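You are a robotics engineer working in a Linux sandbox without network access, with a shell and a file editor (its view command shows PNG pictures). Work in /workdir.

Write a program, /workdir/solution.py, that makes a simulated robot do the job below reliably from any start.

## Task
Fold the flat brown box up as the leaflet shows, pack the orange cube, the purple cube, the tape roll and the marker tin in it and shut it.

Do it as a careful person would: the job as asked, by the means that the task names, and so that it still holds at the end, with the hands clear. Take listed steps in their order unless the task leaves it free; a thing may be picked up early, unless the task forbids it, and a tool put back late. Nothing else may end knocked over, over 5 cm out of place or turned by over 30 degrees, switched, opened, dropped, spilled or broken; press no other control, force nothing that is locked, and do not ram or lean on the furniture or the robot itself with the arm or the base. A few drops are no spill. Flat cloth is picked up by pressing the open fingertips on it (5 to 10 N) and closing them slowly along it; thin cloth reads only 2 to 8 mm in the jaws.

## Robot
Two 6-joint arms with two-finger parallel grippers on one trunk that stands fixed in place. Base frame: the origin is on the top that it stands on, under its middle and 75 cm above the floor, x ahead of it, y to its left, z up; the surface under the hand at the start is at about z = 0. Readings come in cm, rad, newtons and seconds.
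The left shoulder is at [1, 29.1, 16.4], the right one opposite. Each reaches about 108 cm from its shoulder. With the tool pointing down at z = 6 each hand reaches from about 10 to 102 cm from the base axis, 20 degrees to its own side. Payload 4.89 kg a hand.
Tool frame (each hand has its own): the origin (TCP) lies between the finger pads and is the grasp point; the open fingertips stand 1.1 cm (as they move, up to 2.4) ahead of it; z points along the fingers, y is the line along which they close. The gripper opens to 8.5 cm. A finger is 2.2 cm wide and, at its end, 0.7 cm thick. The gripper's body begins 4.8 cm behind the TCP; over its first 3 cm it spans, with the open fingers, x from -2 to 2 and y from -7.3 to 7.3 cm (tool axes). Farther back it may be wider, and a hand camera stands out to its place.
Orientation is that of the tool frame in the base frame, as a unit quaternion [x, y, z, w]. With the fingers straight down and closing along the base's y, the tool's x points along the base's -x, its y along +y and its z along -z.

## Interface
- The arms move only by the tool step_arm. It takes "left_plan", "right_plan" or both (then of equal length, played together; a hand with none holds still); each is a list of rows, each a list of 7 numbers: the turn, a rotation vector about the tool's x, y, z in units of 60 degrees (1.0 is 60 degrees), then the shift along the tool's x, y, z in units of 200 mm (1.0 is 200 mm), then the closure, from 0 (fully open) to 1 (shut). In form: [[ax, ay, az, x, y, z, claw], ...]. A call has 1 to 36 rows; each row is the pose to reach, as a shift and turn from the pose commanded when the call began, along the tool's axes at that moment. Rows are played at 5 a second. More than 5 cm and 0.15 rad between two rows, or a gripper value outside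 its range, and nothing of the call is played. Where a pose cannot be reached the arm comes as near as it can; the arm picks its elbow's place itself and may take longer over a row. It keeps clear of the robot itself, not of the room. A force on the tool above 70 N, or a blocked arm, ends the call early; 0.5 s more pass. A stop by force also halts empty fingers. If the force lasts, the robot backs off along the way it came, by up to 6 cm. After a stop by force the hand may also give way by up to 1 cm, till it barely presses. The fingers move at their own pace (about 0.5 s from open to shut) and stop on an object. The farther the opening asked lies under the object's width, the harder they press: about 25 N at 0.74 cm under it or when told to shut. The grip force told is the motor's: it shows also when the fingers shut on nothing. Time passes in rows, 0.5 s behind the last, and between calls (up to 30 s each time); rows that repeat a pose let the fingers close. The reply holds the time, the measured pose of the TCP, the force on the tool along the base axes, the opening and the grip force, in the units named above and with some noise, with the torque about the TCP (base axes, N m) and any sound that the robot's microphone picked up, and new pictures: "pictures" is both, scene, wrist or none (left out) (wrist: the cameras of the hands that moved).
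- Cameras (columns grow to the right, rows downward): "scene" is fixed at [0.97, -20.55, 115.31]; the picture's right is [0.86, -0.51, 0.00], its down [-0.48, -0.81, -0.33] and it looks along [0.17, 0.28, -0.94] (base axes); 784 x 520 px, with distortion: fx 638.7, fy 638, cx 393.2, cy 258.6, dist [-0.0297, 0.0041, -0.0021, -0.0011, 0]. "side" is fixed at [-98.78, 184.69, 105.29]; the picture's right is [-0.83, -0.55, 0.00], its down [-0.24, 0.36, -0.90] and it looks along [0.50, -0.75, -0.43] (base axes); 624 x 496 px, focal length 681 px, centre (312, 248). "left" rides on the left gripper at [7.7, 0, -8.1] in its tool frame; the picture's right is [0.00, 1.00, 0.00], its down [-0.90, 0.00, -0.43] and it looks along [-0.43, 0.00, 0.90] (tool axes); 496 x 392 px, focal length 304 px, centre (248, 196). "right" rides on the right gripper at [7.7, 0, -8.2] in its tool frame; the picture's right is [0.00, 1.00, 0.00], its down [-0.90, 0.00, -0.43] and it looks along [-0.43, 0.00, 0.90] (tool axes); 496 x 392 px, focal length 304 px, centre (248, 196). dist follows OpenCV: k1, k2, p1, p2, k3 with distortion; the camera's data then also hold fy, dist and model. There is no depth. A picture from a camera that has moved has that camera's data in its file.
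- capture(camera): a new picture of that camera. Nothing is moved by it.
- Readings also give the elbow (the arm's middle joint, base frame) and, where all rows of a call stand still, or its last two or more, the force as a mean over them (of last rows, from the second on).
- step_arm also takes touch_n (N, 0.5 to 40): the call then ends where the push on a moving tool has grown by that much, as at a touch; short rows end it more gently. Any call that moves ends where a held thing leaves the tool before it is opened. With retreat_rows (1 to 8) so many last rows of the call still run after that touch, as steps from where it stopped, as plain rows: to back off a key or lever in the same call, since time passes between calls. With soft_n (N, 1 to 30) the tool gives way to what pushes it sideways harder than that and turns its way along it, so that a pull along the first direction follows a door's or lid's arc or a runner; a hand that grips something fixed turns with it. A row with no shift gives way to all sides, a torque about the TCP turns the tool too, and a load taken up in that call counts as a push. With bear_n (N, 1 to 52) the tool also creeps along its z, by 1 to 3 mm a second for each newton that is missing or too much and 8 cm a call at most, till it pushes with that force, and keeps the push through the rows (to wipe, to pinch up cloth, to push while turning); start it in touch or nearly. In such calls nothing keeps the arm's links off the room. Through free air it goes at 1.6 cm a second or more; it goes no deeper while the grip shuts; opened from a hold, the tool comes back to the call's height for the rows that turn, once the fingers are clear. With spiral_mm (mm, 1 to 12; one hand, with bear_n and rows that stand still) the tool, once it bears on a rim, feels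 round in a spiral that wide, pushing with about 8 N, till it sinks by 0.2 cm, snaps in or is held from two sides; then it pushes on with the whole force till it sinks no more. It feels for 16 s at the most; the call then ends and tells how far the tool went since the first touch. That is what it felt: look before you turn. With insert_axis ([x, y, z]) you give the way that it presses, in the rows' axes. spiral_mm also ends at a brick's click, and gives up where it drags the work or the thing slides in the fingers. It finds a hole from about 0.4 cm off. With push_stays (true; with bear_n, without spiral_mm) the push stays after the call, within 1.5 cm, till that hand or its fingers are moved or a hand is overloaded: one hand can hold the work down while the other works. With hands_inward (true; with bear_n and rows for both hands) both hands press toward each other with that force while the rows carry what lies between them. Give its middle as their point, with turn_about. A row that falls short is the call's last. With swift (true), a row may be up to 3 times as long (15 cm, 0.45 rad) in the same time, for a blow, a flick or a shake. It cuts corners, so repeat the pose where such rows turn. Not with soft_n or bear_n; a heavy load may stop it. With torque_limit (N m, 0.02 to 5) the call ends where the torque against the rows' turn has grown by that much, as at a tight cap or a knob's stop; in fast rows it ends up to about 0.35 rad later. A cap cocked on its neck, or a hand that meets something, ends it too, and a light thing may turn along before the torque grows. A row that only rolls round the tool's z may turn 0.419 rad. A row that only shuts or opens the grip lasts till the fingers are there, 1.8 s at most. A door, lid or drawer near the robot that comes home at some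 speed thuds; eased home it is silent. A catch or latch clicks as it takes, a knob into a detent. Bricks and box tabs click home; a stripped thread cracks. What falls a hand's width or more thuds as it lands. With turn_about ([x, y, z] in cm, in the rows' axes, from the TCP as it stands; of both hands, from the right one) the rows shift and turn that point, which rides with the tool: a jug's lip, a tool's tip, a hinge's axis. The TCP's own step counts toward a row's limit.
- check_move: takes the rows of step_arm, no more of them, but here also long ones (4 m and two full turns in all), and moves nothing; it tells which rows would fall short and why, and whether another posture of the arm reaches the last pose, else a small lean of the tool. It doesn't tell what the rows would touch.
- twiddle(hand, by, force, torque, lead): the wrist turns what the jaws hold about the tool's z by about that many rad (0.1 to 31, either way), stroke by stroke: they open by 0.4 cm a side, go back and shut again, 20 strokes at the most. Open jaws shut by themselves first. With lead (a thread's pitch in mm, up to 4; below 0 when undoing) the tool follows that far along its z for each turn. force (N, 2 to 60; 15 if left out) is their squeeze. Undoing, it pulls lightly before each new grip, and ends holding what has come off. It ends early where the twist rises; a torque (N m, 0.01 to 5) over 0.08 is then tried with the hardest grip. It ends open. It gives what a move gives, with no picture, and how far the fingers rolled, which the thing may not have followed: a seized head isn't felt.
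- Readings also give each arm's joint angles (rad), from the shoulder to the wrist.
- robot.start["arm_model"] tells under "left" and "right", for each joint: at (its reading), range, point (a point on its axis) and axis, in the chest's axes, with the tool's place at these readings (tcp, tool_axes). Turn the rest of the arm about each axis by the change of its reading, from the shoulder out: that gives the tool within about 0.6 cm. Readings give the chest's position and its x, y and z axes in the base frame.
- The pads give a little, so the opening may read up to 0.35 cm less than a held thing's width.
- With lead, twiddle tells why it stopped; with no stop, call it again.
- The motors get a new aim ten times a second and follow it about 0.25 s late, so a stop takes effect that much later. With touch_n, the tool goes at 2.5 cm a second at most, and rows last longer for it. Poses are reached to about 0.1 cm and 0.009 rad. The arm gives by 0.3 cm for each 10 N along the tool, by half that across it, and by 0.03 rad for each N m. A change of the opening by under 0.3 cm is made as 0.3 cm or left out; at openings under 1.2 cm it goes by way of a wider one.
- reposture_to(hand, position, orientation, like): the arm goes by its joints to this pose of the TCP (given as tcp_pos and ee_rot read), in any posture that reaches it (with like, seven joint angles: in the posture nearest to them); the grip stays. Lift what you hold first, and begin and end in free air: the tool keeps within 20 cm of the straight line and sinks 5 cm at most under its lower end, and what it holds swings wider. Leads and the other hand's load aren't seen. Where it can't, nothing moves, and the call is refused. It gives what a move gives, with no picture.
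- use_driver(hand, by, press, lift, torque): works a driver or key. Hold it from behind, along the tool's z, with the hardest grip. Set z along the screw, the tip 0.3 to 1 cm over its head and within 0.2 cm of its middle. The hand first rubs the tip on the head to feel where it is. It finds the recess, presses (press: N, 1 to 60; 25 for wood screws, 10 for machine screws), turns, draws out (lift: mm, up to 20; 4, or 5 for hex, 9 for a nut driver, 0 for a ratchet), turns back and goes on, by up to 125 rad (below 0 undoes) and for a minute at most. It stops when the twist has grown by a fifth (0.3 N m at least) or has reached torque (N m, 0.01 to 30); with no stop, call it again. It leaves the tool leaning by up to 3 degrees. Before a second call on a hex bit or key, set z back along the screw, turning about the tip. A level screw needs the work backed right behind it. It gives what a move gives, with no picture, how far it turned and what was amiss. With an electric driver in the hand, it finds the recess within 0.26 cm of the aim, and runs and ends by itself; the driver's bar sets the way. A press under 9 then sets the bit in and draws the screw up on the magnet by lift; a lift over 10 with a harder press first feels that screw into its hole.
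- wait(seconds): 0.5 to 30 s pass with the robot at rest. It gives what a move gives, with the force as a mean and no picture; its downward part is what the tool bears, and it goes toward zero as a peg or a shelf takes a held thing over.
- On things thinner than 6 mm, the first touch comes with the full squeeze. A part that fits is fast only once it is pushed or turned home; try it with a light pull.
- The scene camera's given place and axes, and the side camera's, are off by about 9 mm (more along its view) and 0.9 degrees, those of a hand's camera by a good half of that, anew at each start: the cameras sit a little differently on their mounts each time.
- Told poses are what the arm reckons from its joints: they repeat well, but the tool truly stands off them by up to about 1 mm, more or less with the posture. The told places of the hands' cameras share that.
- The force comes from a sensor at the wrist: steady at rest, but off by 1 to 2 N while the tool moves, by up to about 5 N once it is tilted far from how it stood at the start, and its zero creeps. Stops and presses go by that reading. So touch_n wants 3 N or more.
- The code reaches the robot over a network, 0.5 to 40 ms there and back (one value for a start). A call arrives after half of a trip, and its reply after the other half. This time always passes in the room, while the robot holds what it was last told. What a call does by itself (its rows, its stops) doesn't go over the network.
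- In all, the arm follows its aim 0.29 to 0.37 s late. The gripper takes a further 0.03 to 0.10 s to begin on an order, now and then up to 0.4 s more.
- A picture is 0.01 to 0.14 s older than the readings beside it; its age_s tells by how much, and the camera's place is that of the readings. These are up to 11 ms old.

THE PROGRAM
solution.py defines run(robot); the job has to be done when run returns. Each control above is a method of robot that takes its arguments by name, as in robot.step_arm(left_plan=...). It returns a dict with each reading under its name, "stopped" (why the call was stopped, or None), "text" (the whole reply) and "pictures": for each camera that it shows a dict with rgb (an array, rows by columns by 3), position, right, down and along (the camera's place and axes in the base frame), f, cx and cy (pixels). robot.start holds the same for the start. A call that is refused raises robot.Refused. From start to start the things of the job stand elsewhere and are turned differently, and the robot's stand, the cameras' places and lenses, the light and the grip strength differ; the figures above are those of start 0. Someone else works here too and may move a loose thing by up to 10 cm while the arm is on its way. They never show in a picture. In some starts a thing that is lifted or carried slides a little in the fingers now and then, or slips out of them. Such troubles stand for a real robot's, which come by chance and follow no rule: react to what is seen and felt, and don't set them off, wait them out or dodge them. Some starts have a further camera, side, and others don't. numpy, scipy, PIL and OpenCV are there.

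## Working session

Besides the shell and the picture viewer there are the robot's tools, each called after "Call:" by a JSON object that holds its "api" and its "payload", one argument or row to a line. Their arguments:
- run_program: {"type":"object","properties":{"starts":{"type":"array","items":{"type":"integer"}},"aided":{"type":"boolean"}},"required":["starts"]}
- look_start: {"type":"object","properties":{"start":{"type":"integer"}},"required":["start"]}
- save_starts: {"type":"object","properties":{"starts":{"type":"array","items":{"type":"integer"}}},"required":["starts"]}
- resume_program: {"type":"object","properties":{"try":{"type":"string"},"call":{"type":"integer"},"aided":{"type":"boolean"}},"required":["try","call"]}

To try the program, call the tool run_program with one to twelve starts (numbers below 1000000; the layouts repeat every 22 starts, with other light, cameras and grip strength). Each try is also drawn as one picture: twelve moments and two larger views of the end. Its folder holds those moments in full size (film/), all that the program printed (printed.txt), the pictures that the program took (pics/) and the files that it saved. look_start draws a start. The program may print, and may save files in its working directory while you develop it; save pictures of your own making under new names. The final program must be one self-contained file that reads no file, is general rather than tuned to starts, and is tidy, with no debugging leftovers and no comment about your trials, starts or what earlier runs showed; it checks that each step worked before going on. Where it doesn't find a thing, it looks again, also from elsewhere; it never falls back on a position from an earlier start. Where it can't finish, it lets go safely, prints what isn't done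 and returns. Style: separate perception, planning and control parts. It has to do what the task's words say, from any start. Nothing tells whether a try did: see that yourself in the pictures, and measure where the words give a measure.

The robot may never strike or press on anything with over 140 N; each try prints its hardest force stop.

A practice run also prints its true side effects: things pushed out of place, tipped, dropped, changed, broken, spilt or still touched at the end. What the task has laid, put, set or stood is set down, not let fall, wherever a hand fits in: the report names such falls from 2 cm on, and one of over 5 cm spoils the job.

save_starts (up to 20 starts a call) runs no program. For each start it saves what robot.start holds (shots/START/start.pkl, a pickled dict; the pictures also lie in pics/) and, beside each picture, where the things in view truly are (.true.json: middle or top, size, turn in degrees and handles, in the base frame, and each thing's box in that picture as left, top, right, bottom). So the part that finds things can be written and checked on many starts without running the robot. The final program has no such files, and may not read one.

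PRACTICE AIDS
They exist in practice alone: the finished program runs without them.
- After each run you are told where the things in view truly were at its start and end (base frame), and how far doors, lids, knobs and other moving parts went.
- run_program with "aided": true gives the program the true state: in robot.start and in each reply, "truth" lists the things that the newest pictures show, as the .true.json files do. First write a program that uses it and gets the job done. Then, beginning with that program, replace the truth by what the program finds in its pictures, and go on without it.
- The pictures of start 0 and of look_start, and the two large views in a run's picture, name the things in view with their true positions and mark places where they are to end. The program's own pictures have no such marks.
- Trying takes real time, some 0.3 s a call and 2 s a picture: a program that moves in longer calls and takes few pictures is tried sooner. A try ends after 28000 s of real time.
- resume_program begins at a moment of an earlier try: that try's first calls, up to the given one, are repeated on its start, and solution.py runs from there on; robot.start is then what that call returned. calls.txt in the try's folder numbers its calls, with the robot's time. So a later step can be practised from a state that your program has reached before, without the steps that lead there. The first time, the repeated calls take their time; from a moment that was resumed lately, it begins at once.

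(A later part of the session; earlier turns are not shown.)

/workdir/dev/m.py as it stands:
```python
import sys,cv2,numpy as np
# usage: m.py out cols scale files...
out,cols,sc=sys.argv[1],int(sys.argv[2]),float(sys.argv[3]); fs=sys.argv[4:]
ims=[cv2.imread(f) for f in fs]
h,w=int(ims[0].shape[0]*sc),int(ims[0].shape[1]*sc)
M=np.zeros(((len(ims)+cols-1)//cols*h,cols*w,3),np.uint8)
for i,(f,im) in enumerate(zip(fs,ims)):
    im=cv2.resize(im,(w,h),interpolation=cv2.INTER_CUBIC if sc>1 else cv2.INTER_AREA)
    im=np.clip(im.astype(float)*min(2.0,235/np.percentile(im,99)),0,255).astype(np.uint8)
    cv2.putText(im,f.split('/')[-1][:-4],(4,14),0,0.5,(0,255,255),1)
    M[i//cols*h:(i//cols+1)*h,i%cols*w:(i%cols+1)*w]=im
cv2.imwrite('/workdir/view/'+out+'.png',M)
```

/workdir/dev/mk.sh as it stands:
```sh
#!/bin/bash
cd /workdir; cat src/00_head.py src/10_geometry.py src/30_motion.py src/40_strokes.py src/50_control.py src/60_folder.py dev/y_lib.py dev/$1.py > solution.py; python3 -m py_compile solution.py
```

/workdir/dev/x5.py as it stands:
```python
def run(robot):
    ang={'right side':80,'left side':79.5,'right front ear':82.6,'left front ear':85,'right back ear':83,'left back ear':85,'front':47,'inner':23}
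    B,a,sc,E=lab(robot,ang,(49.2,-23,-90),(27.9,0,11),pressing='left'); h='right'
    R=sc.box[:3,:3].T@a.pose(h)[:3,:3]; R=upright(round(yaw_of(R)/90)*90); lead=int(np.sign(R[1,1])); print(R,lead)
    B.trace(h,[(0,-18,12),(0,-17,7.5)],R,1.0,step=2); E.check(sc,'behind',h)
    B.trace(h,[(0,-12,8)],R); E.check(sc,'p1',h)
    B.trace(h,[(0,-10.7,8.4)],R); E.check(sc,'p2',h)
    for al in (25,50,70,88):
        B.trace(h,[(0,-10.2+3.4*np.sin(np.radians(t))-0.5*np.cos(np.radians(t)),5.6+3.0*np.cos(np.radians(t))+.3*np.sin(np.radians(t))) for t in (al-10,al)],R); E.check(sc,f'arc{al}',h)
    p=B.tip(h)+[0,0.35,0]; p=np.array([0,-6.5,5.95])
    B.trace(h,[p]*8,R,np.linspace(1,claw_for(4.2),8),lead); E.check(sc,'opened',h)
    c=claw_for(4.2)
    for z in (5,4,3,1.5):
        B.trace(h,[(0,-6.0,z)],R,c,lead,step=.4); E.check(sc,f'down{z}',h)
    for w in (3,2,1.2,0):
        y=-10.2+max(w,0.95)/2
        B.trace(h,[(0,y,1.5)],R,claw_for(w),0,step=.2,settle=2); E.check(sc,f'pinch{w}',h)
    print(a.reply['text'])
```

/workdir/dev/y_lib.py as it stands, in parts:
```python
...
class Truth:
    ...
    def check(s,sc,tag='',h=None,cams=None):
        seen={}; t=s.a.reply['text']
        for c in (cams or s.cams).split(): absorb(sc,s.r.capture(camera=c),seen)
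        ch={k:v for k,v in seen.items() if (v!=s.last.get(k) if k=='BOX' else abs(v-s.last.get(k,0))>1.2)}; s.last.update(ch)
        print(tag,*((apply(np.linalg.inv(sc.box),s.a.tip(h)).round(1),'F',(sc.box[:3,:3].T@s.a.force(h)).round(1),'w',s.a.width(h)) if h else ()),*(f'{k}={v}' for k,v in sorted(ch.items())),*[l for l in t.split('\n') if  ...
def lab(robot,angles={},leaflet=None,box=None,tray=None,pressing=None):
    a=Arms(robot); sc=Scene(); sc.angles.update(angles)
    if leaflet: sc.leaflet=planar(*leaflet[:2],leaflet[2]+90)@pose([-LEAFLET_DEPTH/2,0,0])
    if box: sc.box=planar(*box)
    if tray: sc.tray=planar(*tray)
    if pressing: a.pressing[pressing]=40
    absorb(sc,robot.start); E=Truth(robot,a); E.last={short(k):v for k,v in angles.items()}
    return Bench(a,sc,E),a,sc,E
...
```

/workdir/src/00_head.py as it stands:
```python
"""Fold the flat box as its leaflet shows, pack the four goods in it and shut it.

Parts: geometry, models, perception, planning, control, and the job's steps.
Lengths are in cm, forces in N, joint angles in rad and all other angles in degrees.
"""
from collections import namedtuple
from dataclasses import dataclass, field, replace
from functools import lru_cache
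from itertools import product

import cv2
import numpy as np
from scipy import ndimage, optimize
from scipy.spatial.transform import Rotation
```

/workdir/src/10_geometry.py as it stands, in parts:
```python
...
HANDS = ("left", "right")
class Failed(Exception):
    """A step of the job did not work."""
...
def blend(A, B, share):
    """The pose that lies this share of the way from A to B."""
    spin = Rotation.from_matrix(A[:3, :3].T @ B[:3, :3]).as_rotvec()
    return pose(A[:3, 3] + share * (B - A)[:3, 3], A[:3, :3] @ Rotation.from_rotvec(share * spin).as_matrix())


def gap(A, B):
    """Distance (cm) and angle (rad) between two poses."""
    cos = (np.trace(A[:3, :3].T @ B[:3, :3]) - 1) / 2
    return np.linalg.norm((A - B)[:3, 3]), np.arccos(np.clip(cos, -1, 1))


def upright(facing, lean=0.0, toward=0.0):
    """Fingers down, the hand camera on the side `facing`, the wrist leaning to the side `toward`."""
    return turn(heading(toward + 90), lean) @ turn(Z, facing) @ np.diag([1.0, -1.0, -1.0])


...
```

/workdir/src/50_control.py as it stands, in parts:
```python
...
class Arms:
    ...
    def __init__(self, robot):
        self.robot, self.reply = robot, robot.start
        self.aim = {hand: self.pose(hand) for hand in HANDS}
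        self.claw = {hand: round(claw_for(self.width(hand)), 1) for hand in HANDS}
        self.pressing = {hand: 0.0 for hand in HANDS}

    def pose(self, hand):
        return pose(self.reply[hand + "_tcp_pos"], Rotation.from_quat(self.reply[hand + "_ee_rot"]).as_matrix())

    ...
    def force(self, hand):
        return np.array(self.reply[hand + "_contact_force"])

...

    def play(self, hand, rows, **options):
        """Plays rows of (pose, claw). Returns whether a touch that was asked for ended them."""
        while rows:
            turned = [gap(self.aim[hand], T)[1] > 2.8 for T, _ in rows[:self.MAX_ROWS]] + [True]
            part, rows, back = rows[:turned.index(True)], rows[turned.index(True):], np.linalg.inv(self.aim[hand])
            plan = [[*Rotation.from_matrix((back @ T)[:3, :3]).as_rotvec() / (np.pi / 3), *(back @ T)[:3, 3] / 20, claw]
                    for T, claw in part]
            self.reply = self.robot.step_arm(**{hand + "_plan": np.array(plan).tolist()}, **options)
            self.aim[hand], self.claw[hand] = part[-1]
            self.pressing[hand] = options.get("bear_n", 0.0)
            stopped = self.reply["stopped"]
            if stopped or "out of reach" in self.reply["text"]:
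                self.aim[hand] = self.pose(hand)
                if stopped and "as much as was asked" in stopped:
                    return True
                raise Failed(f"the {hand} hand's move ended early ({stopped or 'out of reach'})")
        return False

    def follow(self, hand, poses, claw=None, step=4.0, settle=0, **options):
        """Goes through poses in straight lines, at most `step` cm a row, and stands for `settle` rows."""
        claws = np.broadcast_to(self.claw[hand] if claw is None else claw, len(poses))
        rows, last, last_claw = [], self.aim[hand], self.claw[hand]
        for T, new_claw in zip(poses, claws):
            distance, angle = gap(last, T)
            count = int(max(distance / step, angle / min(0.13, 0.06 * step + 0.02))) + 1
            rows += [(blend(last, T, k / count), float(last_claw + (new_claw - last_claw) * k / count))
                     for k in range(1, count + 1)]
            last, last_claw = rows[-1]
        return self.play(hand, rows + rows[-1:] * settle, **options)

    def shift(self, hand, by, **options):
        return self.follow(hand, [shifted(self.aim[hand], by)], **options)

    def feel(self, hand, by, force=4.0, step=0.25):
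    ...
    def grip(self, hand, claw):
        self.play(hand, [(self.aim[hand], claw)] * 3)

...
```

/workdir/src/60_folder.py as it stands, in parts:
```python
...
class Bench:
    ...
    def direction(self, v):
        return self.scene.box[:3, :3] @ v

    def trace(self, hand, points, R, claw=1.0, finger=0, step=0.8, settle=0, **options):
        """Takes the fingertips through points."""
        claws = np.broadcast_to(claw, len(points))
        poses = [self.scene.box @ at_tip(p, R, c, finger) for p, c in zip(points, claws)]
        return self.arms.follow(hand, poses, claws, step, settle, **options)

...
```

Call:
{"api": "resume_program", "payload": {
  "try": "026_start11",
  "call": 140,
  "aided": true
}}

```text
start 11: the program ran to its end; ended at 270 s after 48 calls; force stops 0; side effects: parcel is still touched; picture: runs/027_start11/film.png
truly, at the start (base frame, cm): flat brown box middle [9.6, -22.1, 0.2], turned 10.0 degrees; orange cube middle [13.2, -61.8, 2.1], turned -40.0 degrees; flat brown box inside top [9.6, -22.0, 0.3], turned 10.0 degrees; purple cube middle [19.5, -68.7, 2.1], turned -52.0 degrees; tape roll middle [5.4, -68.9, 1.4], turned -47.0 degrees; marker tin middle [11.8, -75.8, 1.9], turned -47.0 degrees; flat box leaflet middle [49.2, -23.0, 13.3], turned -90.0 degrees; small white box middle [48.1, 10.1, 3.4], turned -90.0 degrees; mailer box lid middle [74.0, -39.7, 7.5], turned to -0.0 degrees (shut 0.0, open 125.0); violet test lamp middle [43.6, -83.6, 4.2], turned 142.0 degrees; flat brown box right back ear middle [19.1, -7.8, 0.2], turned to 0.0 degrees (shut 90.0, open 0.0); large mailer box middle [77.2, -39.8, 4.1], turned -91.0 degrees; flat brown box right side middle [21.3, -20.0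, 0.2], turned to 0.0 degrees (shut 90.0, open 0.0); test lamp switch middle [41.7, -86.1, 3.0], turned to 7.0 degrees (shut -7.0, open 7.0); flat brown box right lid wing middle [15.9, 4.1, 0.2], turned to 0.0 degrees (shut 90.0, open 0.0); flat brown box right front ear middle [23.5, -32.3, 0.2], turned to -0.0 degrees (shut 90.0, open 0.0)
truly, at the end (base frame, cm): flat brown box middle [27.9, 0.0, 0.1], turned 11.0 degrees; orange cube middle [13.2, -61.8, 2.1], turned -40.0 degrees; flat brown box inside top [27.9, 0.2, 0.3], turned 11.0 degrees; purple cube middle [19.5, -68.7, 2.1], turned -52.0 degrees; tape roll middle [5.4, -68.9, 1.4], turned -47.0 degrees; marker tin middle [11.8, -75.8, 1.9], turned -47.0 degrees; flat brown box front wall middle [30.2, -12.2, 0.2], turned to 0.0 degrees (shut 90.0, open 0.0); flat brown box back wall middle [25.6, 12.2, 0.2], turned to 0.3 degrees (shut 90.0, open 0.0); flat brown box wall top middle [30.8, -15.0, 0.2], turned to -0.0 degrees (shut 90.0, open 0.0); flat brown box right front ear middle [36.6, -8.5, 3.1], turned to 82.4 degrees (shut 90.0, open 0.0); flat brown box left front ear middle [22.9, -11.0, 3.1], turned to 84.9 degrees (shut 90.0, open 0.0); flat brown box right back ear middle [33.0, 11.1, 3.1], turned to 82.8 degrees (shut 90.0, open 0.0); flat brown box left back ear middle [19.1, 8.3, 3.1], turned to 84.9 degrees (shut 90.0, open 0.0); flat brown box inner wall middle [31.3, -17.7, 0.2], turned to -0.0 degrees (shut 90.0, open 0.0); flat brown box right side middle [37.6, 1.9, 2.6], turned to 80.1 degrees (shut 90.0, open 0.0); flat brown box left side middle [18.2, -1.9, 2.6], turned to 79.5 degrees (shut 90.0, open 0.0)
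truly, parts that move: mailer box lid turns from 0 (shut) to 125 (open) degrees: -0 at the start, -0 to -0 on the way, -0 at the end; flat brown box right back ear turns from 90 (shut) to 0 (open) degrees: 0 at the start, -24 to 146.9 on the way, 82.8 at the end; flat brown box right side turns from 90 (shut) to 0 (open) degrees: 0 at the start, 0 to 144.9 on the way, 80.1 at the end; test lamp switch turns from -7 (shut) to 7 (open) degrees: 7 at the start, 7 to 7 on the way, 7 at the end; flat brown box right lid wing turns from 90 (shut) to 0 (open) degrees: 0 at the start, 0 to 0 on the way, 0 at the end; flat brown box right front ear turns from 90 (shut) to 0 (open) degrees: -0 at the start, -24.1 to 146.7 on the way, 82.4 at the end; flat brown box left side turns from 90 (shut) to 0 (open) degrees: 0.4 at the start, 0.2 to 144.6 on the way, 79.5 at the end; flat brown box left back ear turns from 90 (shut) to 0 (open) degrees: 0.3 at the start, -23.4 to 150.4 on the way, 84.9 at the end
[[-1. -0.  0.]
 [-0.  1.  0.]
 [ 0.  0. -1.]] 1
behind [ -0.1 -17.    7.5] F [0.4 0.2 0.2] w 0.0 BOX=(27.9, 0.1, 0.1, 11.0, 0) front=0.0 inner=-0.0
p1 [ -0.1 -12.    8. ] F [-0.4 -0.2  0. ] w 0.0
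p2 [ -0.1 -10.7   8.4] F [-0.1 -0.2 -0.1] w 0.0
arc25 [-0.1 -9.1  8.5] F [-0.3 -0.   0. ] w 0.0 BOX=(27.9, 0.0, 0.1, 11.0, 0)
arc50 [-0.1 -8.   7.7] F [-0.4 -0.4  0.3] w 0.0
arc70 [-0.1 -7.2  6.9] F [ 0.3 -0.3 -0.1] w 0.0
arc88 [ 0.  -6.9  6. ] F [-0.4  0.4  0.1] w 0.0
opened [-0.1 -9.   6. ] F [0.1 0.7 0.1] w 4.19
down5 [-0.  -8.5  4.9] F [0.  0.2 0.2] w 4.19
down4 [-0.  -8.4  4. ] F [-0.1  0.   0.7] w 4.19
down3 [-0.  -8.5  3. ] F [-0.2 -0.1  0. ] w 4.19
down1.5 [-0.  -8.4  1.5] F [-0.2  0.1 -0.2] w 4.19
pinch3 [ 0.  -8.7  1.5] F [-0.1  0.5 -0.4] w 3.04
pinch2 [ 0.  -9.2  1.5] F [-0.2  0.2 -0.3] w 2.05
pinch1.2 [-0.  -9.6  1.4] F [-0.3  0.6  0. ] w 1.12
pinch0 [-0.  -9.7  1.5] F [-0.4  0.8 -0.4] w 0.0
time_s: 269.8
left_tcp_pos: [26.8, 7.08, 2.8]
left_ee_rot: [0.88, 0.464, -0.088, 0.047]
left_contact_force: [-2.9, 5.4, 38.7]
left_mean force: [-2.87, 5.63, 38.59]
left_still pressing with: 40
left_wrist_torque: [0.37, -0.15, 0.03]
left_grip_width: 0.0
left_gripper_force: 17.9
left_joint angles: [0.571, 0.096, 0.0, 2.438, 2.529, 1.372, -1.602]
left_elbow: [8.99, 39.2, 58.7]
right_tcp_pos: [29.74, -9.56, 3.81]
right_ee_rot: [-0.098, 0.995, -0.001, 0.002]
right_contact_force: [-0.5, 0.7, -0.4]
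right_mean force: [-0.4, 0.48, -0.35]
right_wrist_torque: [-0.07, -0.07, -0.03]
right_grip_width: 0.0
right_gripper_force: 20.5
right_joint angles: [0.6, 0.086, 0.0, 2.388, 2.475, 1.574, 0.407]
right_elbow: [8.6, -39.4, 58.81]
right joints allow a turn about the tool's z of: [2.618, -3.316]
chest position: [-0.0, 0.01, 16.39]
chest axes: [[1.0, 0.0, 0.0003], [0.0, 1.0, 0.0001], [-0.0003, -0.0001, 1.0]]
```

```bash
cd /workdir && tail -3 runs/026_start11/calls.txt; sed -i "s/    print(a.reply\['text'\])//" dev/x5.py; dev/mk.sh x5
```

```text
160 274.7 s step_arm
161 274.7 s capture
162 274.8 s capture
```

Call:
{"api": "resume_program", "payload": {
  "try": "026_start11",
  "call": 162,
  "aided": true
}}

```text
start 11: the program crashed; ended at 290 s after 28 calls; force stops 0; side effects: parcel is still touched; parcel inner is still touched; picture: runs/028_start11/film.png
truly, at the start (base frame, cm): flat brown box middle [9.6, -22.1, 0.2], turned 10.0 degrees; orange cube middle [13.2, -61.8, 2.1], turned -40.0 degrees; flat brown box inside top [9.6, -22.0, 0.3], turned 10.0 degrees; purple cube middle [19.5, -68.7, 2.1], turned -52.0 degrees; tape roll middle [5.4, -68.9, 1.4], turned -47.0 degrees; marker tin middle [11.8, -75.8, 1.9], turned -47.0 degrees; flat box leaflet middle [49.2, -23.0, 13.3], turned -90.0 degrees; small white box middle [48.1, 10.1, 3.4], turned -90.0 degrees; mailer box lid middle [74.0, -39.7, 7.5], turned to -0.0 degrees (shut 0.0, open 125.0); violet test lamp middle [43.6, -83.6, 4.2], turned 142.0 degrees; flat brown box right back ear middle [19.1, -7.8, 0.2], turned to 0.0 degrees (shut 90.0, open 0.0); large mailer box middle [77.2, -39.8, 4.1], turned -91.0 degrees; flat brown box right side middle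 [21.3, -20.0, 0.2], turned to 0.0 degrees (shut 90.0, open 0.0); test lamp switch middle [41.7, -86.1, 3.0], turned to 7.0 degrees (shut -7.0, open 7.0); flat brown box right lid wing middle [15.9, 4.1, 0.2], turned to 0.0 degrees (shut 90.0, open 0.0); flat brown box right front ear middle [23.5, -32.3, 0.2], turned to -0.0 degrees (shut 90.0, open 0.0)
truly, at the end (base frame, cm): flat brown box middle [27.9, 0.0, 0.1], turned 11.0 degrees; orange cube middle [13.2, -61.8, 2.1], turned -40.0 degrees; flat brown box inside top [27.9, 0.1, 0.3], turned 11.0 degrees; purple cube middle [19.5, -68.7, 2.1], turned -52.0 degrees; tape roll middle [5.4, -68.9, 1.4], turned -47.0 degrees; marker tin middle [11.8, -75.8, 1.9], turned -47.0 degrees; flat brown box inner wall middle [29.4, -7.8, 4.8], turned to 104.9 degrees (shut 90.0, open 0.0); flat brown box wall top middle [29.8, -10.1, 5.5], turned to 12.5 degrees (shut 90.0, open 0.0); flat brown box front wall middle [29.8, -9.9, 2.7], turned to 86.1 degrees (shut 90.0, open 0.0); flat brown box back wall middle [25.6, 12.2, 0.2], turned to 0.5 degrees (shut 90.0, open 0.0); flat brown box right back ear middle [32.8, 11.0, 2.9], turned to 82.7 degrees (shut 90.0, open 0.0); flat brown box left back ear middle [19.3, 8.3, 2.9], turned to 84.9 degrees (shut 90.0, open 0.0); flat brown box right front ear middle [36.3, -8.2, 2.9], turned to 89.0 degrees (shut 90.0, open 0.0); flat brown box left front ear middle [23.1, -10.7, 2.9], turned to 89.0 degrees (shut 90.0, open 0.0); flat brown box right side middle [37.4, 1.8, 2.7], turned to 84.0 degrees (shut 90.0, open 0.0); flat brown box left side middle [18.4, -1.8, 2.7], turned to 84.4 degrees (shut 90.0, open 0.0)
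truly, parts that move: mailer box lid turns from 0 (shut) to 125 (open) degrees: -0 at the start, -0 to -0 on the way, -0 at the end; flat brown box right back ear turns from 90 (shut) to 0 (open) degrees: 0 at the start, 0 to 82.8 on the way, 82.7 at the end; flat brown box right side turns from 90 (shut) to 0 (open) degrees: 0 at the start, 0 to 84 on the way, 84 at the end; test lamp switch turns from -7 (shut) to 7 (open) degrees: 7 at the start, 7 to 7 on the way, 7 at the end; flat brown box right lid wing turns from 90 (shut) to 0 (open) degrees: 0 at the start, 0 to 0 on the way, 0 at the end; flat brown box right front ear turns from 90 (shut) to 0 (open) degrees: -0 at the start, -0 to 95.3 on the way, 89 at the end; flat brown box back wall turns from 90 (shut) to 0 (open) degrees: 0.2 at the start, 0.2 to 1.3 on the way, 0.5 at the end; flat brown box left back ear turns from 90 (shut) to 0 (open) degrees: 84.9 at the start, 84.9 to 84.9 on the way, 84.9 at the end
[[-1.  0.  0.]
 [ 0.  1.  0.]
 [ 0.  0. -1.]] 1
behind [  0.  -16.9   7.4] F [-0.2  0.9  0.2] w 0.0 BOX=(27.9, 0.0, 0.1, 11.0, 0) rim=2.7
p1 [ -0. -12.   8.] F [-0.3 -0.7  0.8] w 0.0 RFE=84.4 front=68.2 inner=39.6 rim=4.5
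p2 [ -0.  -10.7   8.4] F [-0.1 -0.4 -0.4] w 0.0 RFE=86.2 front=75.4
arc25 [ 0.  -9.2  8.5] F [-0.9 -1.3  0. ] w 0.0 LFE=87.6 RFE=87.7 front=81.7 inner=43.0
arc50 [ 0.1 -7.9  7.8] F [ 0.2 -1.4  1.3] w 0.0 LFE=88.9 RFE=88.9 front=87.0 inner=52.6 rim=6.8
arc70 [ 0.1 -7.2  6.9] F [ 0.4 -0.6  2.8] w 0.0 LFE=90.6 RFE=90.5 front=90.1 inner=64.5 rim=8.6
arc88 [ 0.1 -6.8  6. ] F [ 0.2 -1.6  3.4] w 0.0 LFE=92.1 RFE=92.2 inner=77.1 rim=11.6
opened [ 0.1 -8.8  6.1] F [-0.3  1.6  2.4] w 4.28 LFE=86.7 RFE=86.8 front=78.0 inner=89.2
down5 [ 0.1 -8.3  5.3] F [1. 3. 8.] w 4.4 LFE=96.1 Lside=81.5 RFE=95.3 Rside=81.3 front=85.2 inner=91.6
Traceback (most recent call last):
  File "solution.py", line 915, in run
    B.trace(h,[(0,-6.0,z)],R,c,lead,step=.4); E.check(sc,f'down{z}',h)
    ~~~~~~~^^^^^^^^^^^^^^^^^^^^^^^^^^^^^^^^^
  File "solution.py", line 764, in trace
    return self.arms.follow(hand, poses, claws, step, settle, **options)
           ~~~~~~~~~~~~~~~~^^^^^^^^^^^^^^^^^^^^^^^^^^^^^^^^^^^^^^^^^^^^^
  File "solution.py", line 692, in follow
    return self.play(hand, rows + rows[-1:] * settle, **options)
           ~~~~~~~~~^^^^^^^^^^^^^^^^^^^^^^^^^^^^^^^^^^^^^^^^^^^^
  File "solution.py", line 679, in play
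    raise Failed(f"the {hand} hand's move ended early ({stopped or 'out of reach'})")
<run_path>.Failed: the right hand's move ended early (stopped in row 3 (right hand): the held thing left the tool; the commanded pose is now the measured one)
```

```bash
cd /workdir && python3 - <<'EOF'
import re
s=open('src/50_control.py').read()
old=s[s.index('    def play('):s.index('    def follow(')]
new='''    def play(self, hand, rows, **options):
        """Plays rows of (pose, claw). Returns whether a touch that was asked for ended them."""
        hitches = 0
        while rows:
            turned = [gap(self.aim[hand], T)[1] > 2.8 for T, _ in rows[:self.MAX_ROWS]] + [True]
            part, back = rows[:turned.index(True)], np.linalg.inv(self.aim[hand])
            plan = [[*Rotation.from_matrix((back @ T)[:3, :3]).as_rotvec() / (np.pi / 3), *(back @ T)[:3, 3] / 20, claw]
                    for T, claw in part]
            self.reply = self.robot.step_arm(**{hand + "_plan": np.array(plan).tolist()}, **options)
            stopped = self.reply["stopped"] or "out of reach" * ("out of reach" in self.reply["text"])
            row = re.search(r"row (\\d+)", stopped)
            done = min(int(row[1]), len(part)) if row else len(part)
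            self.aim[hand], self.claw[hand] = part[done - 1]
            self.pressing[hand], rows = options.get("bear_n", 0.0), rows[done:]
            if not stopped:
                continue
            self.aim[hand], hitches = self.pose(hand), hitches + 1
            if "as much as was asked" in stopped:
                return True
            if "left the tool" not in stopped or self.carrying[hand] or hitches > 8:
                raise Failed(f"the {hand} hand's move ended early ({stopped})")
            rows = self.bridge(self.aim[hand], self.claw[hand], *part[done - 1], 2.0) + rows
        return False

    @staticmethod
    def bridge(start, start_claw, goal, claw, step):
        """The rows of a straight line, at most `step` cm each."""
        distance, angle = gap(start, goal)
        count = int(max(distance / step, angle / min(0.13, 0.06 * step + 0.02))) + 1
        return [(blend(start, goal, k / count), float(start_claw + (claw - start_claw) * k / count))
                for k in range(1, count + 1)]

'''
s=s.replace(old,new)
old=s[s.index('    def follow('):s.index('    def shift(')]
new='''    def follow(self, hand, poses, claw=None, step=4.0, settle=0, **options):
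        """Goes through poses in straight lines and stands for `settle` rows."""
        rows = [(self.aim[hand], self.claw[hand])]
        for target in zip(poses, np.broadcast_to(self.claw[hand] if claw is None else claw, len(poses))):
            rows += self.bridge(*rows[-1], *target, step)
        return self.play(hand, rows[1:] + rows[-1:] * settle, **options)

'''
s=s.replace(old,new)
s=s.replace("        self.pressing = {hand: 0.0 for hand in HANDS}\n","        self.pressing = {hand: 0.0 for hand in HANDS}\n        self.carrying = {hand: False for hand in HANDS}\n")
open('src/50_control.py','w').write(s)
s=open('src/00_head.py').read()
s=s.replace("from collections import","import re\nfrom collections import")
open('src/00_head.py','w').write(s)
EOF
dev/mk.sh x5
```

```text
(no output)
```

Call:
{"api": "resume_program", "payload": {
  "try": "026_start11",
  "call": 162,
  "aided": true
}}

```text
start 11: the program ran to its end; ended at 301 s after 48 calls; force stops 0; side effects: parcel is still touched; parcel front is still touched; parcel inner is still touched; picture: runs/029_start11/film.png
truly, at the start (base frame, cm): flat brown box middle [9.6, -22.1, 0.2], turned 10.0 degrees; orange cube middle [13.2, -61.8, 2.1], turned -40.0 degrees; flat brown box inside top [9.6, -22.0, 0.3], turned 10.0 degrees; purple cube middle [19.5, -68.7, 2.1], turned -52.0 degrees; tape roll middle [5.4, -68.9, 1.4], turned -47.0 degrees; marker tin middle [11.8, -75.8, 1.9], turned -47.0 degrees; flat box leaflet middle [49.2, -23.0, 13.3], turned -90.0 degrees; small white box middle [48.1, 10.1, 3.4], turned -90.0 degrees; mailer box lid middle [74.0, -39.7, 7.5], turned to -0.0 degrees (shut 0.0, open 125.0); violet test lamp middle [43.6, -83.6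, 4.2], turned 142.0 degrees; flat brown box right back ear middle [19.1, -7.8, 0.2], turned to 0.0 degrees (shut 90.0, open 0.0); large mailer box middle [77.2, -39.8, 4.1], turned -91.0 degrees; flat brown box right side middle [21.3, -20.0, 0.2], turned to 0.0 degrees (shut 90.0, open 0.0); test lamp switch middle [41.7, -86.1, 3.0], turned to 7.0 degrees (shut -7.0, open 7.0); flat brown box right lid wing middle [15.9, 4.1, 0.2], turned to 0.0 degrees (shut 90.0, open 0.0); flat brown box right front ear middle [23.5, -32.3, 0.2], turned to -0.0 degrees (shut 90.0, open 0.0)
truly, at the end (base frame, cm): flat brown box middle [28.0, -0.7, 0.2], turned 11.0 degrees; orange cube middle [13.2, -61.8, 2.1], turned -40.0 degrees; flat brown box inside top [28.0, -0.5, 0.3], turned 11.0 degrees; purple cube middle [19.5, -68.7, 2.1], turned -52.0 degrees; tape roll middle [5.4, -68.9, 1.4], turned -47.0 degrees; marker tin middle [11.8, -75.8, 1.9], turned -47.0 degrees; flat brown box inner wall middle [29.7, -9.8, 3.1], turned to 121.5 degrees (shut 90.0, open 0.0); flat brown box front wall middle [29.8, -10.4, 2.7], turned to 90.6 degrees (shut 90.0, open 0.0); flat brown box wall top middle [29.8, -10.1, 5.4], turned to 57.8 degrees (shut 90.0, open 0.0); flat brown box back wall middle [25.7, 11.5, 0.2], turned to 0.5 degrees (shut 90.0, open 0.0); flat brown box right front ear middle [36.2, -8.9, 2.8], turned to 90.0 degrees (shut 90.0, open 0.0); flat brown box left front ear middle [23.3, -11.3, 2.8], turned to 90.0 degrees (shut 90.0, open 0.0); flat brown box right back ear middle [32.8, 10.3, 2.8], turned to 82.7 degrees (shut 90.0, open 0.0); flat brown box left back ear middle [19.6, 7.8, 2.8], turned to 84.8 degrees (shut 90.0, open 0.0); flat brown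 box right side middle [37.4, 1.1, 2.7], turned to 87.6 degrees (shut 90.0, open 0.0); flat brown box left side middle [18.7, -2.4, 2.7], turned to 87.6 degrees (shut 90.0, open 0.0)
truly, parts that move: mailer box lid turns from 0 (shut) to 125 (open) degrees: -0 at the start, -0 to -0 on the way, -0 at the end; flat brown box right back ear turns from 90 (shut) to 0 (open) degrees: 0 at the start, 0 to 82.7 on the way, 82.7 at the end; flat brown box right side turns from 90 (shut) to 0 (open) degrees: 0 at the start, 0 to 87.6 on the way, 87.6 at the end; test lamp switch turns from -7 (shut) to 7 (open) degrees: 7 at the start, 7 to 7 on the way, 7 at the end; flat brown box right lid wing turns from 90 (shut) to 0 (open) degrees: 0 at the start, 0 to 0 on the way, 0 at the end; flat brown box right front ear turns from 90 (shut) to 0 (open) degrees: -0 at the start, -0 to 94.1 on the way, 90 at the end; flat brown box back wall turns from 90 (shut) to 0 (open) degrees: 0.5 at the start, 0.5 to 2.8 on the way, 0.5 at the end; flat brown box left back ear turns from 90 (shut) to 0 (open) degrees: 84.9 at the start, 84.8 to 84.9 on the way, 84.8 at the end
[[-1.  0.  0.]
 [ 0.  1.  0.]
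 [ 0.  0. -1.]] 1
behind [  0.1 -17.    7.5] F [-0.2  0.5  0.1] w 0.0 BOX=(27.9, 0.0, 0.1, 11.0, 0) rim=2.7
p1 [  0. -12.   8.] F [-0.3 -0.6  1. ] w 0.0 RFE=84.2 front=67.2 inner=41.1 rim=4.8
p2 [  0.  -10.7   8.4] F [-0.1 -0.1 -0.4] w 0.0 RFE=86.1 front=74.8
arc25 [ 0.  -9.2  8.5] F [-0.5 -1.1  0.1] w 0.0 LFE=87.8 RFE=87.8 front=82.3 inner=42.4
arc50 [ 0.  -7.9  7.8] F [-0.2 -1.4  1.6] w 0.0 LFE=89.1 RFE=89.1 front=87.9 inner=51.6 rim=6.7
arc70 [ 0.  -7.1  6.9] F [ 0.  -0.8  2. ] w 0.0 LFE=91.3 RFE=91.2 front=90.7 inner=63.3 rim=8.5
arc88 [ 0.  -6.8  6. ] F [-0.  -1.7  3.4] w 0.0 RFE=92.4 inner=76.8 rim=11.6
opened [ 0.  -8.9  6. ] F [-0.6  1.7  3.2] w 4.28 LFE=86.9 RFE=87.1 front=78.9 inner=89.3
down5 [ 0.1 -8.4  5.3] F [-1.   1.4  8.2] w 4.19 LFE=95.1 Lside=81.6 RFE=94.1 Rside=81.4 front=85.3 inner=92.4
down4 [ 0.  -8.5  4.1] F [0.2 0.7 3.4] w 4.03 LFE=89.2 Lside=84.1 RFE=89.2 Rside=83.6 front=87.4 inner=107.6
down3 [ 0.  -8.4  3.1] F [-0.   1.3  4.8] w 4.03 front=89.7 inner=116.7 rim=13.0
down1.5 [ 0.1 -8.2  1.6] F [-0.2  4.2  2.2] w 4.09 BOX=(27.9, -0.1, 0.1, 11.0, 0) inner=119.4
pinch3 [-0.  -8.2  1.3] F [ 2. 15.  0.] w 3.72 BOX=(28.0, -0.3, 0.1, 11.0, 0) Rside=84.8 inner=122.7
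pinch2 [ 0.  -8.5  1.1] F [ 2.2 19.3 -6.1] w 3.16 BOX=(28.0, -0.7, 0.4, 11.0, 1) Lside=85.9 back=1.6 inner=126.7 rim=19.6
pinch1.2 [ 0.  -9.4  1.2] F [ 1.6  9.2 -0.4] w 1.27 BOX=(28.0, -0.7, 0.5, 11.0, 2) Lside=87.3 Rside=87.3 inner=123.2 rim=51.1
pinch0 [-0.  -9.6  1.3] F [ 2.4  7.  -0.7] w 0.93 BOX=(28.0, -0.7, 0.2, 11.0, 0) inner=121.5 rim=57.8
```

```bash
cd /workdir && tail -1 runs/029_start11/calls.txt; cat > dev/x6.py <<'EOF'
def run(robot):
    ang={'right side':87,'left side':87,'right front ear':90,'left front ear':90,'right back ear':83,'left back ear':85,'front':90,'inner':121,'rim':58}
    B,a,sc,E=lab(robot,ang,(49.2,-23,-90),(28,-.7,11),pressing='left'); h='right'; R=upright(180); a.claw[h]=1.0
    for z in (1.0,0.7):
        B.trace(h,[(0,-9.6,z)],R,1.0,0,step=.15,settle=2); E.check(sc,f'down{z}',h); print(a.reply['text'].split('\n')[-1][:200], [k for k in a.reply if not k.startswith(('left','right'))])
    B.trace(h,[(0,-9.6,.9)],R,0.3,0,settle=3); E.check(sc,f'open',h)
    B.trace(h,[(0,-9.6,9)],R,0.3,0); E.check(sc,f'up',h)
EOF
dev/mk.sh x6
```

```text
210 300.5 s capture
```

Call:
{"api": "resume_program", "payload": {
  "try": "029_start11",
  "call": 210,
  "aided": true
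}}

```text
start 11: the program ran to its end; ended at 308 s after 12 calls; force stops 0; side effects: parcel is still touched; picture: runs/030_start11/film.png
truly, at the start (base frame, cm): flat brown box middle [9.6, -22.1, 0.2], turned 10.0 degrees; orange cube middle [13.2, -61.8, 2.1], turned -40.0 degrees; flat brown box inside top [9.6, -22.0, 0.3], turned 10.0 degrees; purple cube middle [19.5, -68.7, 2.1], turned -52.0 degrees; tape roll middle [5.4, -68.9, 1.4], turned -47.0 degrees; marker tin middle [11.8, -75.8, 1.9], turned -47.0 degrees; flat box leaflet middle [49.2, -23.0, 13.3], turned -90.0 degrees; small white box middle [48.1, 10.1, 3.4], turned -90.0 degrees; mailer box lid middle [74.0, -39.7, 7.5], turned to -0.0 degrees (shut 0.0, open 125.0); violet test lamp middle [43.6, -83.6, 4.2], turned 142.0 degrees; flat brown box right back ear middle [19.1, -7.8, 0.2], turned to 0.0 degrees (shut 90.0, open 0.0); large mailer box middle [77.2, -39.8, 4.1], turned -91.0 degrees; flat brown box right side middle [21.3, -20.0, 0.2], turned to 0.0 degrees (shut 90.0, open 0.0); test lamp switch middle [41.7, -86.1, 3.0], turned to 7.0 degrees (shut -7.0, open 7.0); flat brown box right lid wing middle [15.9, 4.1, 0.2], turned to 0.0 degrees (shut 90.0, open 0.0); flat brown box right front ear middle [23.5, -32.3, 0.2], turned to -0.0 degrees (shut 90.0, open 0.0)
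truly, at the end (base frame, cm): flat brown box middle [28.0, -0.6, 0.1], turned 11.0 degrees; orange cube middle [13.2, -61.8, 2.1], turned -40.0 degrees; flat brown box inside top [28.0, -0.4, 0.3], turned 11.0 degrees; purple cube middle [19.5, -68.7, 2.1], turned -52.0 degrees; tape roll middle [5.4, -68.9, 1.4], turned -47.0 degrees; marker tin middle [11.8, -75.8, 1.9], turned -47.0 degrees; flat brown box inner wall middle [30.0, -11.2, 5.8], turned to 73.4 degrees (shut 90.0, open 0.0); flat brown box back wall middle [25.7, 11.6, 0.2], turned to 0.5 degrees (shut 90.0, open 0.0); flat brown box right back ear middle [32.9, 10.4, 2.9], turned to 82.7 degrees (shut 90.0, open 0.0); flat brown box wall top middle [30.4, -13.4, 4.4], turned to 31.1 degrees (shut 90.0, open 0.0); flat brown box left back ear middle [19.5, 7.8, 2.9], turned to 84.8 degrees (shut 90.0, open 0.0); flat brown box front wall middle [30.1, -11.9, 2.1], turned to 52.0 degrees (shut 90.0, open 0.0); flat brown box right front ear middle [36.4, -9.1, 2.9], turned to 83.5 degrees (shut 90.0, open 0.0); flat brown box left front ear middle [23.2, -11.5, 2.9], turned to 85.0 degrees (shut 90.0, open 0.0); flat brown box right side middle [37.5, 1.2, 2.7], turned to 85.0 degrees (shut 90.0, open 0.0); flat brown box left side middle [18.6, -2.4, 2.7], turned to 85.0 degrees (shut 90.0, open 0.0)
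truly, parts that move: mailer box lid turns from 0 (shut) to 125 (open) degrees: -0 at the start, -0 to -0 on the way, -0 at the end; flat brown box right back ear turns from 90 (shut) to 0 (open) degrees: 0 at the start, 0 to 82.7 on the way, 82.7 at the end; flat brown box right side turns from 90 (shut) to 0 (open) degrees: 0 at the start, 0 to 87.8 on the way, 85 at the end; test lamp switch turns from -7 (shut) to 7 (open) degrees: 7 at the start, 7 to 7 on the way, 7 at the end; flat brown box right lid wing turns from 90 (shut) to 0 (open) degrees: 0 at the start, 0 to 0 on the way, 0 at the end; flat brown box right front ear turns from 90 (shut) to 0 (open) degrees: -0 at the start, -0 to 94.1 on the way, 83.5 at the end; flat brown box back wall turns from 90 (shut) to 0 (open) degrees: 0.5 at the start, 0.4 to 2.8 on the way, 0.5 at the end; flat brown box left back ear turns from 90 (shut) to 0 (open) degrees: 84.9 at the start, 84.8 to 84.9 on the way, 84.8 at the end
down1.0 [-0.  -9.6  1.3] F [-2.7  9.4  0.2] w 0.93 BOX=(28.0, -0.7, 0.1, 11.0, 0)
chest axes: [[1.0, 0.0, 0.0004], [0.0, 1.0, 0.0001], [-0.0004, -0.0001, 1.0]] ['stopped', 'text', 'time_s', 'chest position', 'chest axes', 'truth', 'pictures']
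down0.7 [-0.  -9.6  1.2] F [-4.3  8.3  8.8] w 0.93 rim=59.4
chest axes: [[1.0, 0.0, 0.0005], [0.0, 1.0, 0.0001], [-0.0005, -0.0001, 1.0]] ['stopped', 'text', 'time_s', 'chest position', 'chest axes', 'truth', 'pictures']
open [ 0.1 -9.8  1.1] F [0.4 2.4 0.8] w 5.95 BOX=(28.0, -0.6, 0.1, 11.0, 0) front=87.5 inner=103.7 rim=42.8
up [ 0.  -9.7  9.2] F [ 0.1  0.2 -0.5] w 5.92 LFE=85.0 Lside=85.0 RFE=83.5 Rside=85.0 front=52.0 inner=73.4 rim=31.1
```

```bash
cd /workdir && cat > dev/x6.py <<'EOF'
def run(robot):
    ang={'right side':87,'left side':87,'right front ear':90,'left front ear':90,'right back ear':83,'left back ear':85,'front':90,'inner':121,'rim':58}
    B,a,sc,E=lab(robot,ang,(49.2,-23,-90),(28,-.7,11),pressing='left'); h='right'; R=upright(180); a.claw[h]=1.0
    a.shift(h,B.direction([0,.15,-.6]),step=.2,settle=2); E.check(sc,f'down',h)
    for z in range(5):
        a.shift(h,-.35*Z,step=.2,settle=2); E.check(sc,f'down{z}',h); print([l for l in a.reply['text'].split('\n') if not l.startswith(('left','right','chest','time'))])
        if abs(a.force(h)[2])>45: break
    a.grip(h,.3); E.check(sc,f'open',h)
    a.shift(h,9*Z); E.check(sc,f'up',h)
EOF
dev/mk.sh x6
```

```text
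(no output)
```

Call:
{"api": "resume_program", "payload": {
  "try": "029_start11",
  "call": 210,
  "aided": true
}}

```text
start 11: the program ran to its end; ended at 313 s after 24 calls; force stops 0; side effects: parcel is still touched; picture: runs/031_start11/film.png
truly, at the start (base frame, cm): flat brown box middle [9.6, -22.1, 0.2], turned 10.0 degrees; orange cube middle [13.2, -61.8, 2.1], turned -40.0 degrees; flat brown box inside top [9.6, -22.0, 0.3], turned 10.0 degrees; purple cube middle [19.5, -68.7, 2.1], turned -52.0 degrees; tape roll middle [5.4, -68.9, 1.4], turned -47.0 degrees; marker tin middle [11.8, -75.8, 1.9], turned -47.0 degrees; flat box leaflet middle [49.2, -23.0, 13.3], turned -90.0 degrees; small white box middle [48.1, 10.1, 3.4], turned -90.0 degrees; mailer box lid middle [74.0, -39.7, 7.5], turned to -0.0 degrees (shut 0.0, open 125.0); violet test lamp middle [43.6, -83.6, 4.2], turned 142.0 degrees; flat brown box right back ear middle [19.1, -7.8, 0.2], turned to 0.0 degrees (shut 90.0, open 0.0); large mailer box middle [77.2, -39.8, 4.1], turned -91.0 degrees; flat brown box right side middle [21.3, -20.0, 0.2], turned to 0.0 degrees (shut 90.0, open 0.0); test lamp switch middle [41.7, -86.1, 3.0], turned to 7.0 degrees (shut -7.0, open 7.0); flat brown box right lid wing middle [15.9, 4.1, 0.2], turned to 0.0 degrees (shut 90.0, open 0.0); flat brown box right front ear middle [23.5, -32.3, 0.2], turned to -0.0 degrees (shut 90.0, open 0.0)
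truly, at the end (base frame, cm): flat brown box middle [28.0, -0.6, 0.1], turned 11.0 degrees; orange cube middle [13.2, -61.8, 2.1], turned -40.0 degrees; flat brown box inside top [28.0, -0.4, 0.3], turned 11.0 degrees; purple cube middle [19.5, -68.7, 2.1], turned -52.0 degrees; tape roll middle [5.4, -68.9, 1.4], turned -47.0 degrees; marker tin middle [11.8, -75.8, 1.9], turned -47.0 degrees; flat brown box inner wall middle [30.0, -11.2, 5.8], turned to 73.4 degrees (shut 90.0, open 0.0); flat brown box back wall middle [25.7, 11.6, 0.2], turned to 0.6 degrees (shut 90.0, open 0.0); flat brown box wall top middle [30.4, -13.4, 4.4], turned to 30.3 degrees (shut 90.0, open 0.0); flat brown box right back ear middle [32.9, 10.4, 2.9], turned to 82.7 degrees (shut 90.0, open 0.0); flat brown box left back ear middle [19.5, 7.8, 2.9], turned to 84.8 degrees (shut 90.0, open 0.0); flat brown box front wall middle [30.1, -11.9, 2.1], turned to 52.0 degrees (shut 90.0, open 0.0); flat brown box left front ear middle [23.2, -11.5, 2.9], turned to 85.0 degrees (shut 90.0, open 0.0); flat brown box right front ear middle [36.4, -9.1, 2.9], turned to 83.5 degrees (shut 90.0, open 0.0); flat brown box right side middle [37.5, 1.2, 2.7], turned to 85.0 degrees (shut 90.0, open 0.0); flat brown box left side middle [18.6, -2.4, 2.7], turned to 85.0 degrees (shut 90.0, open 0.0)
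truly, parts that move: mailer box lid turns from 0 (shut) to 125 (open) degrees: -0 at the start, -0 to -0 on the way, -0 at the end; flat brown box right back ear turns from 90 (shut) to 0 (open) degrees: 0 at the start, 0 to 82.7 on the way, 82.7 at the end; flat brown box right side turns from 90 (shut) to 0 (open) degrees: 0 at the start, 0 to 88 on the way, 85 at the end; test lamp switch turns from -7 (shut) to 7 (open) degrees: 7 at the start, 7 to 7 on the way, 7 at the end; flat brown box right lid wing turns from 90 (shut) to 0 (open) degrees: 0 at the start, 0 to 0 on the way, 0 at the end; flat brown box right front ear turns from 90 (shut) to 0 (open) degrees: -0 at the start, -0 to 83.5 on the way, 83.5 at the end; flat brown box inner wall turns from 90 (shut) to 0 (open) degrees: 121.5 at the start, 73.4 to 121.5 on the way, 73.4 at the end; flat brown box front wall turns from 90 (shut) to 0 (open) degrees: 90.6 at the start, 52 to 90.6 on the way, 52 at the end
down [-0.  -9.6  1.2] F [-4.3  1.5  8.7] w 0.93 BOX=(28.0, -0.7, 0.1, 11.0, 0) rim=59.2
down0 [-0.  -9.6  1.2] F [-4.6 -0.7 19.8] w 0.93 BOX=(28.0, -0.6, 0.1, 11.0, 0) inner=119.5
[]
down1 [ 0.  -9.6  1. ] F [-4.1 -1.3 23.6] w 0.93 rim=60.6
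[]
down2 [ 0.1 -9.6  0.7] F [-3.4 -1.2 23.8] w 0.93
[]
down3 [ 0.1 -9.6  0.4] F [-1.9 -0.9 24.9] w 0.93 inner=118.2
[]
down4 [ 0.1 -9.6  0.4] F [-4.5 -1.9 34.5] w 0.93
[]
open [ 0.1 -9.6  0.9] F [0.1 1.6 0.3] w 6.01 front=86.9 inner=99.1 rim=44.7
up [-0.1 -9.7  8.7] F [ 0.3  0.6 -0.1] w 5.95 LFE=85.0 Lside=85.0 RFE=83.5 Rside=85.0 front=52.0 inner=73.4 rim=30.3
```

```bash
cd /workdir && ls runs/031_start11/pics/ | grep png | tail -20 | tr '\n' ' '; f=$(ls runs/031_start11/pics/*left.png | tail -3 | head -1); g=$(ls runs/031_start11/pics/*right.png | tail -3 | head -1); python3 dev/m.py b 2 1.6 $f $g $(ls runs/031_start11/pics/*left.png | tail -1) $(ls runs/031_start11/pics/*right.png | tail -1)
```

```text
250_right.png 252_left.png 253_right.png 255_left.png 256_right.png 258_left.png 259_right.png 261_left.png 262_right.png 264_left.png 265_right.png 267_left.png 268_right.png 270_left.png 271_right.png 273_left.png 274_right.png 
```

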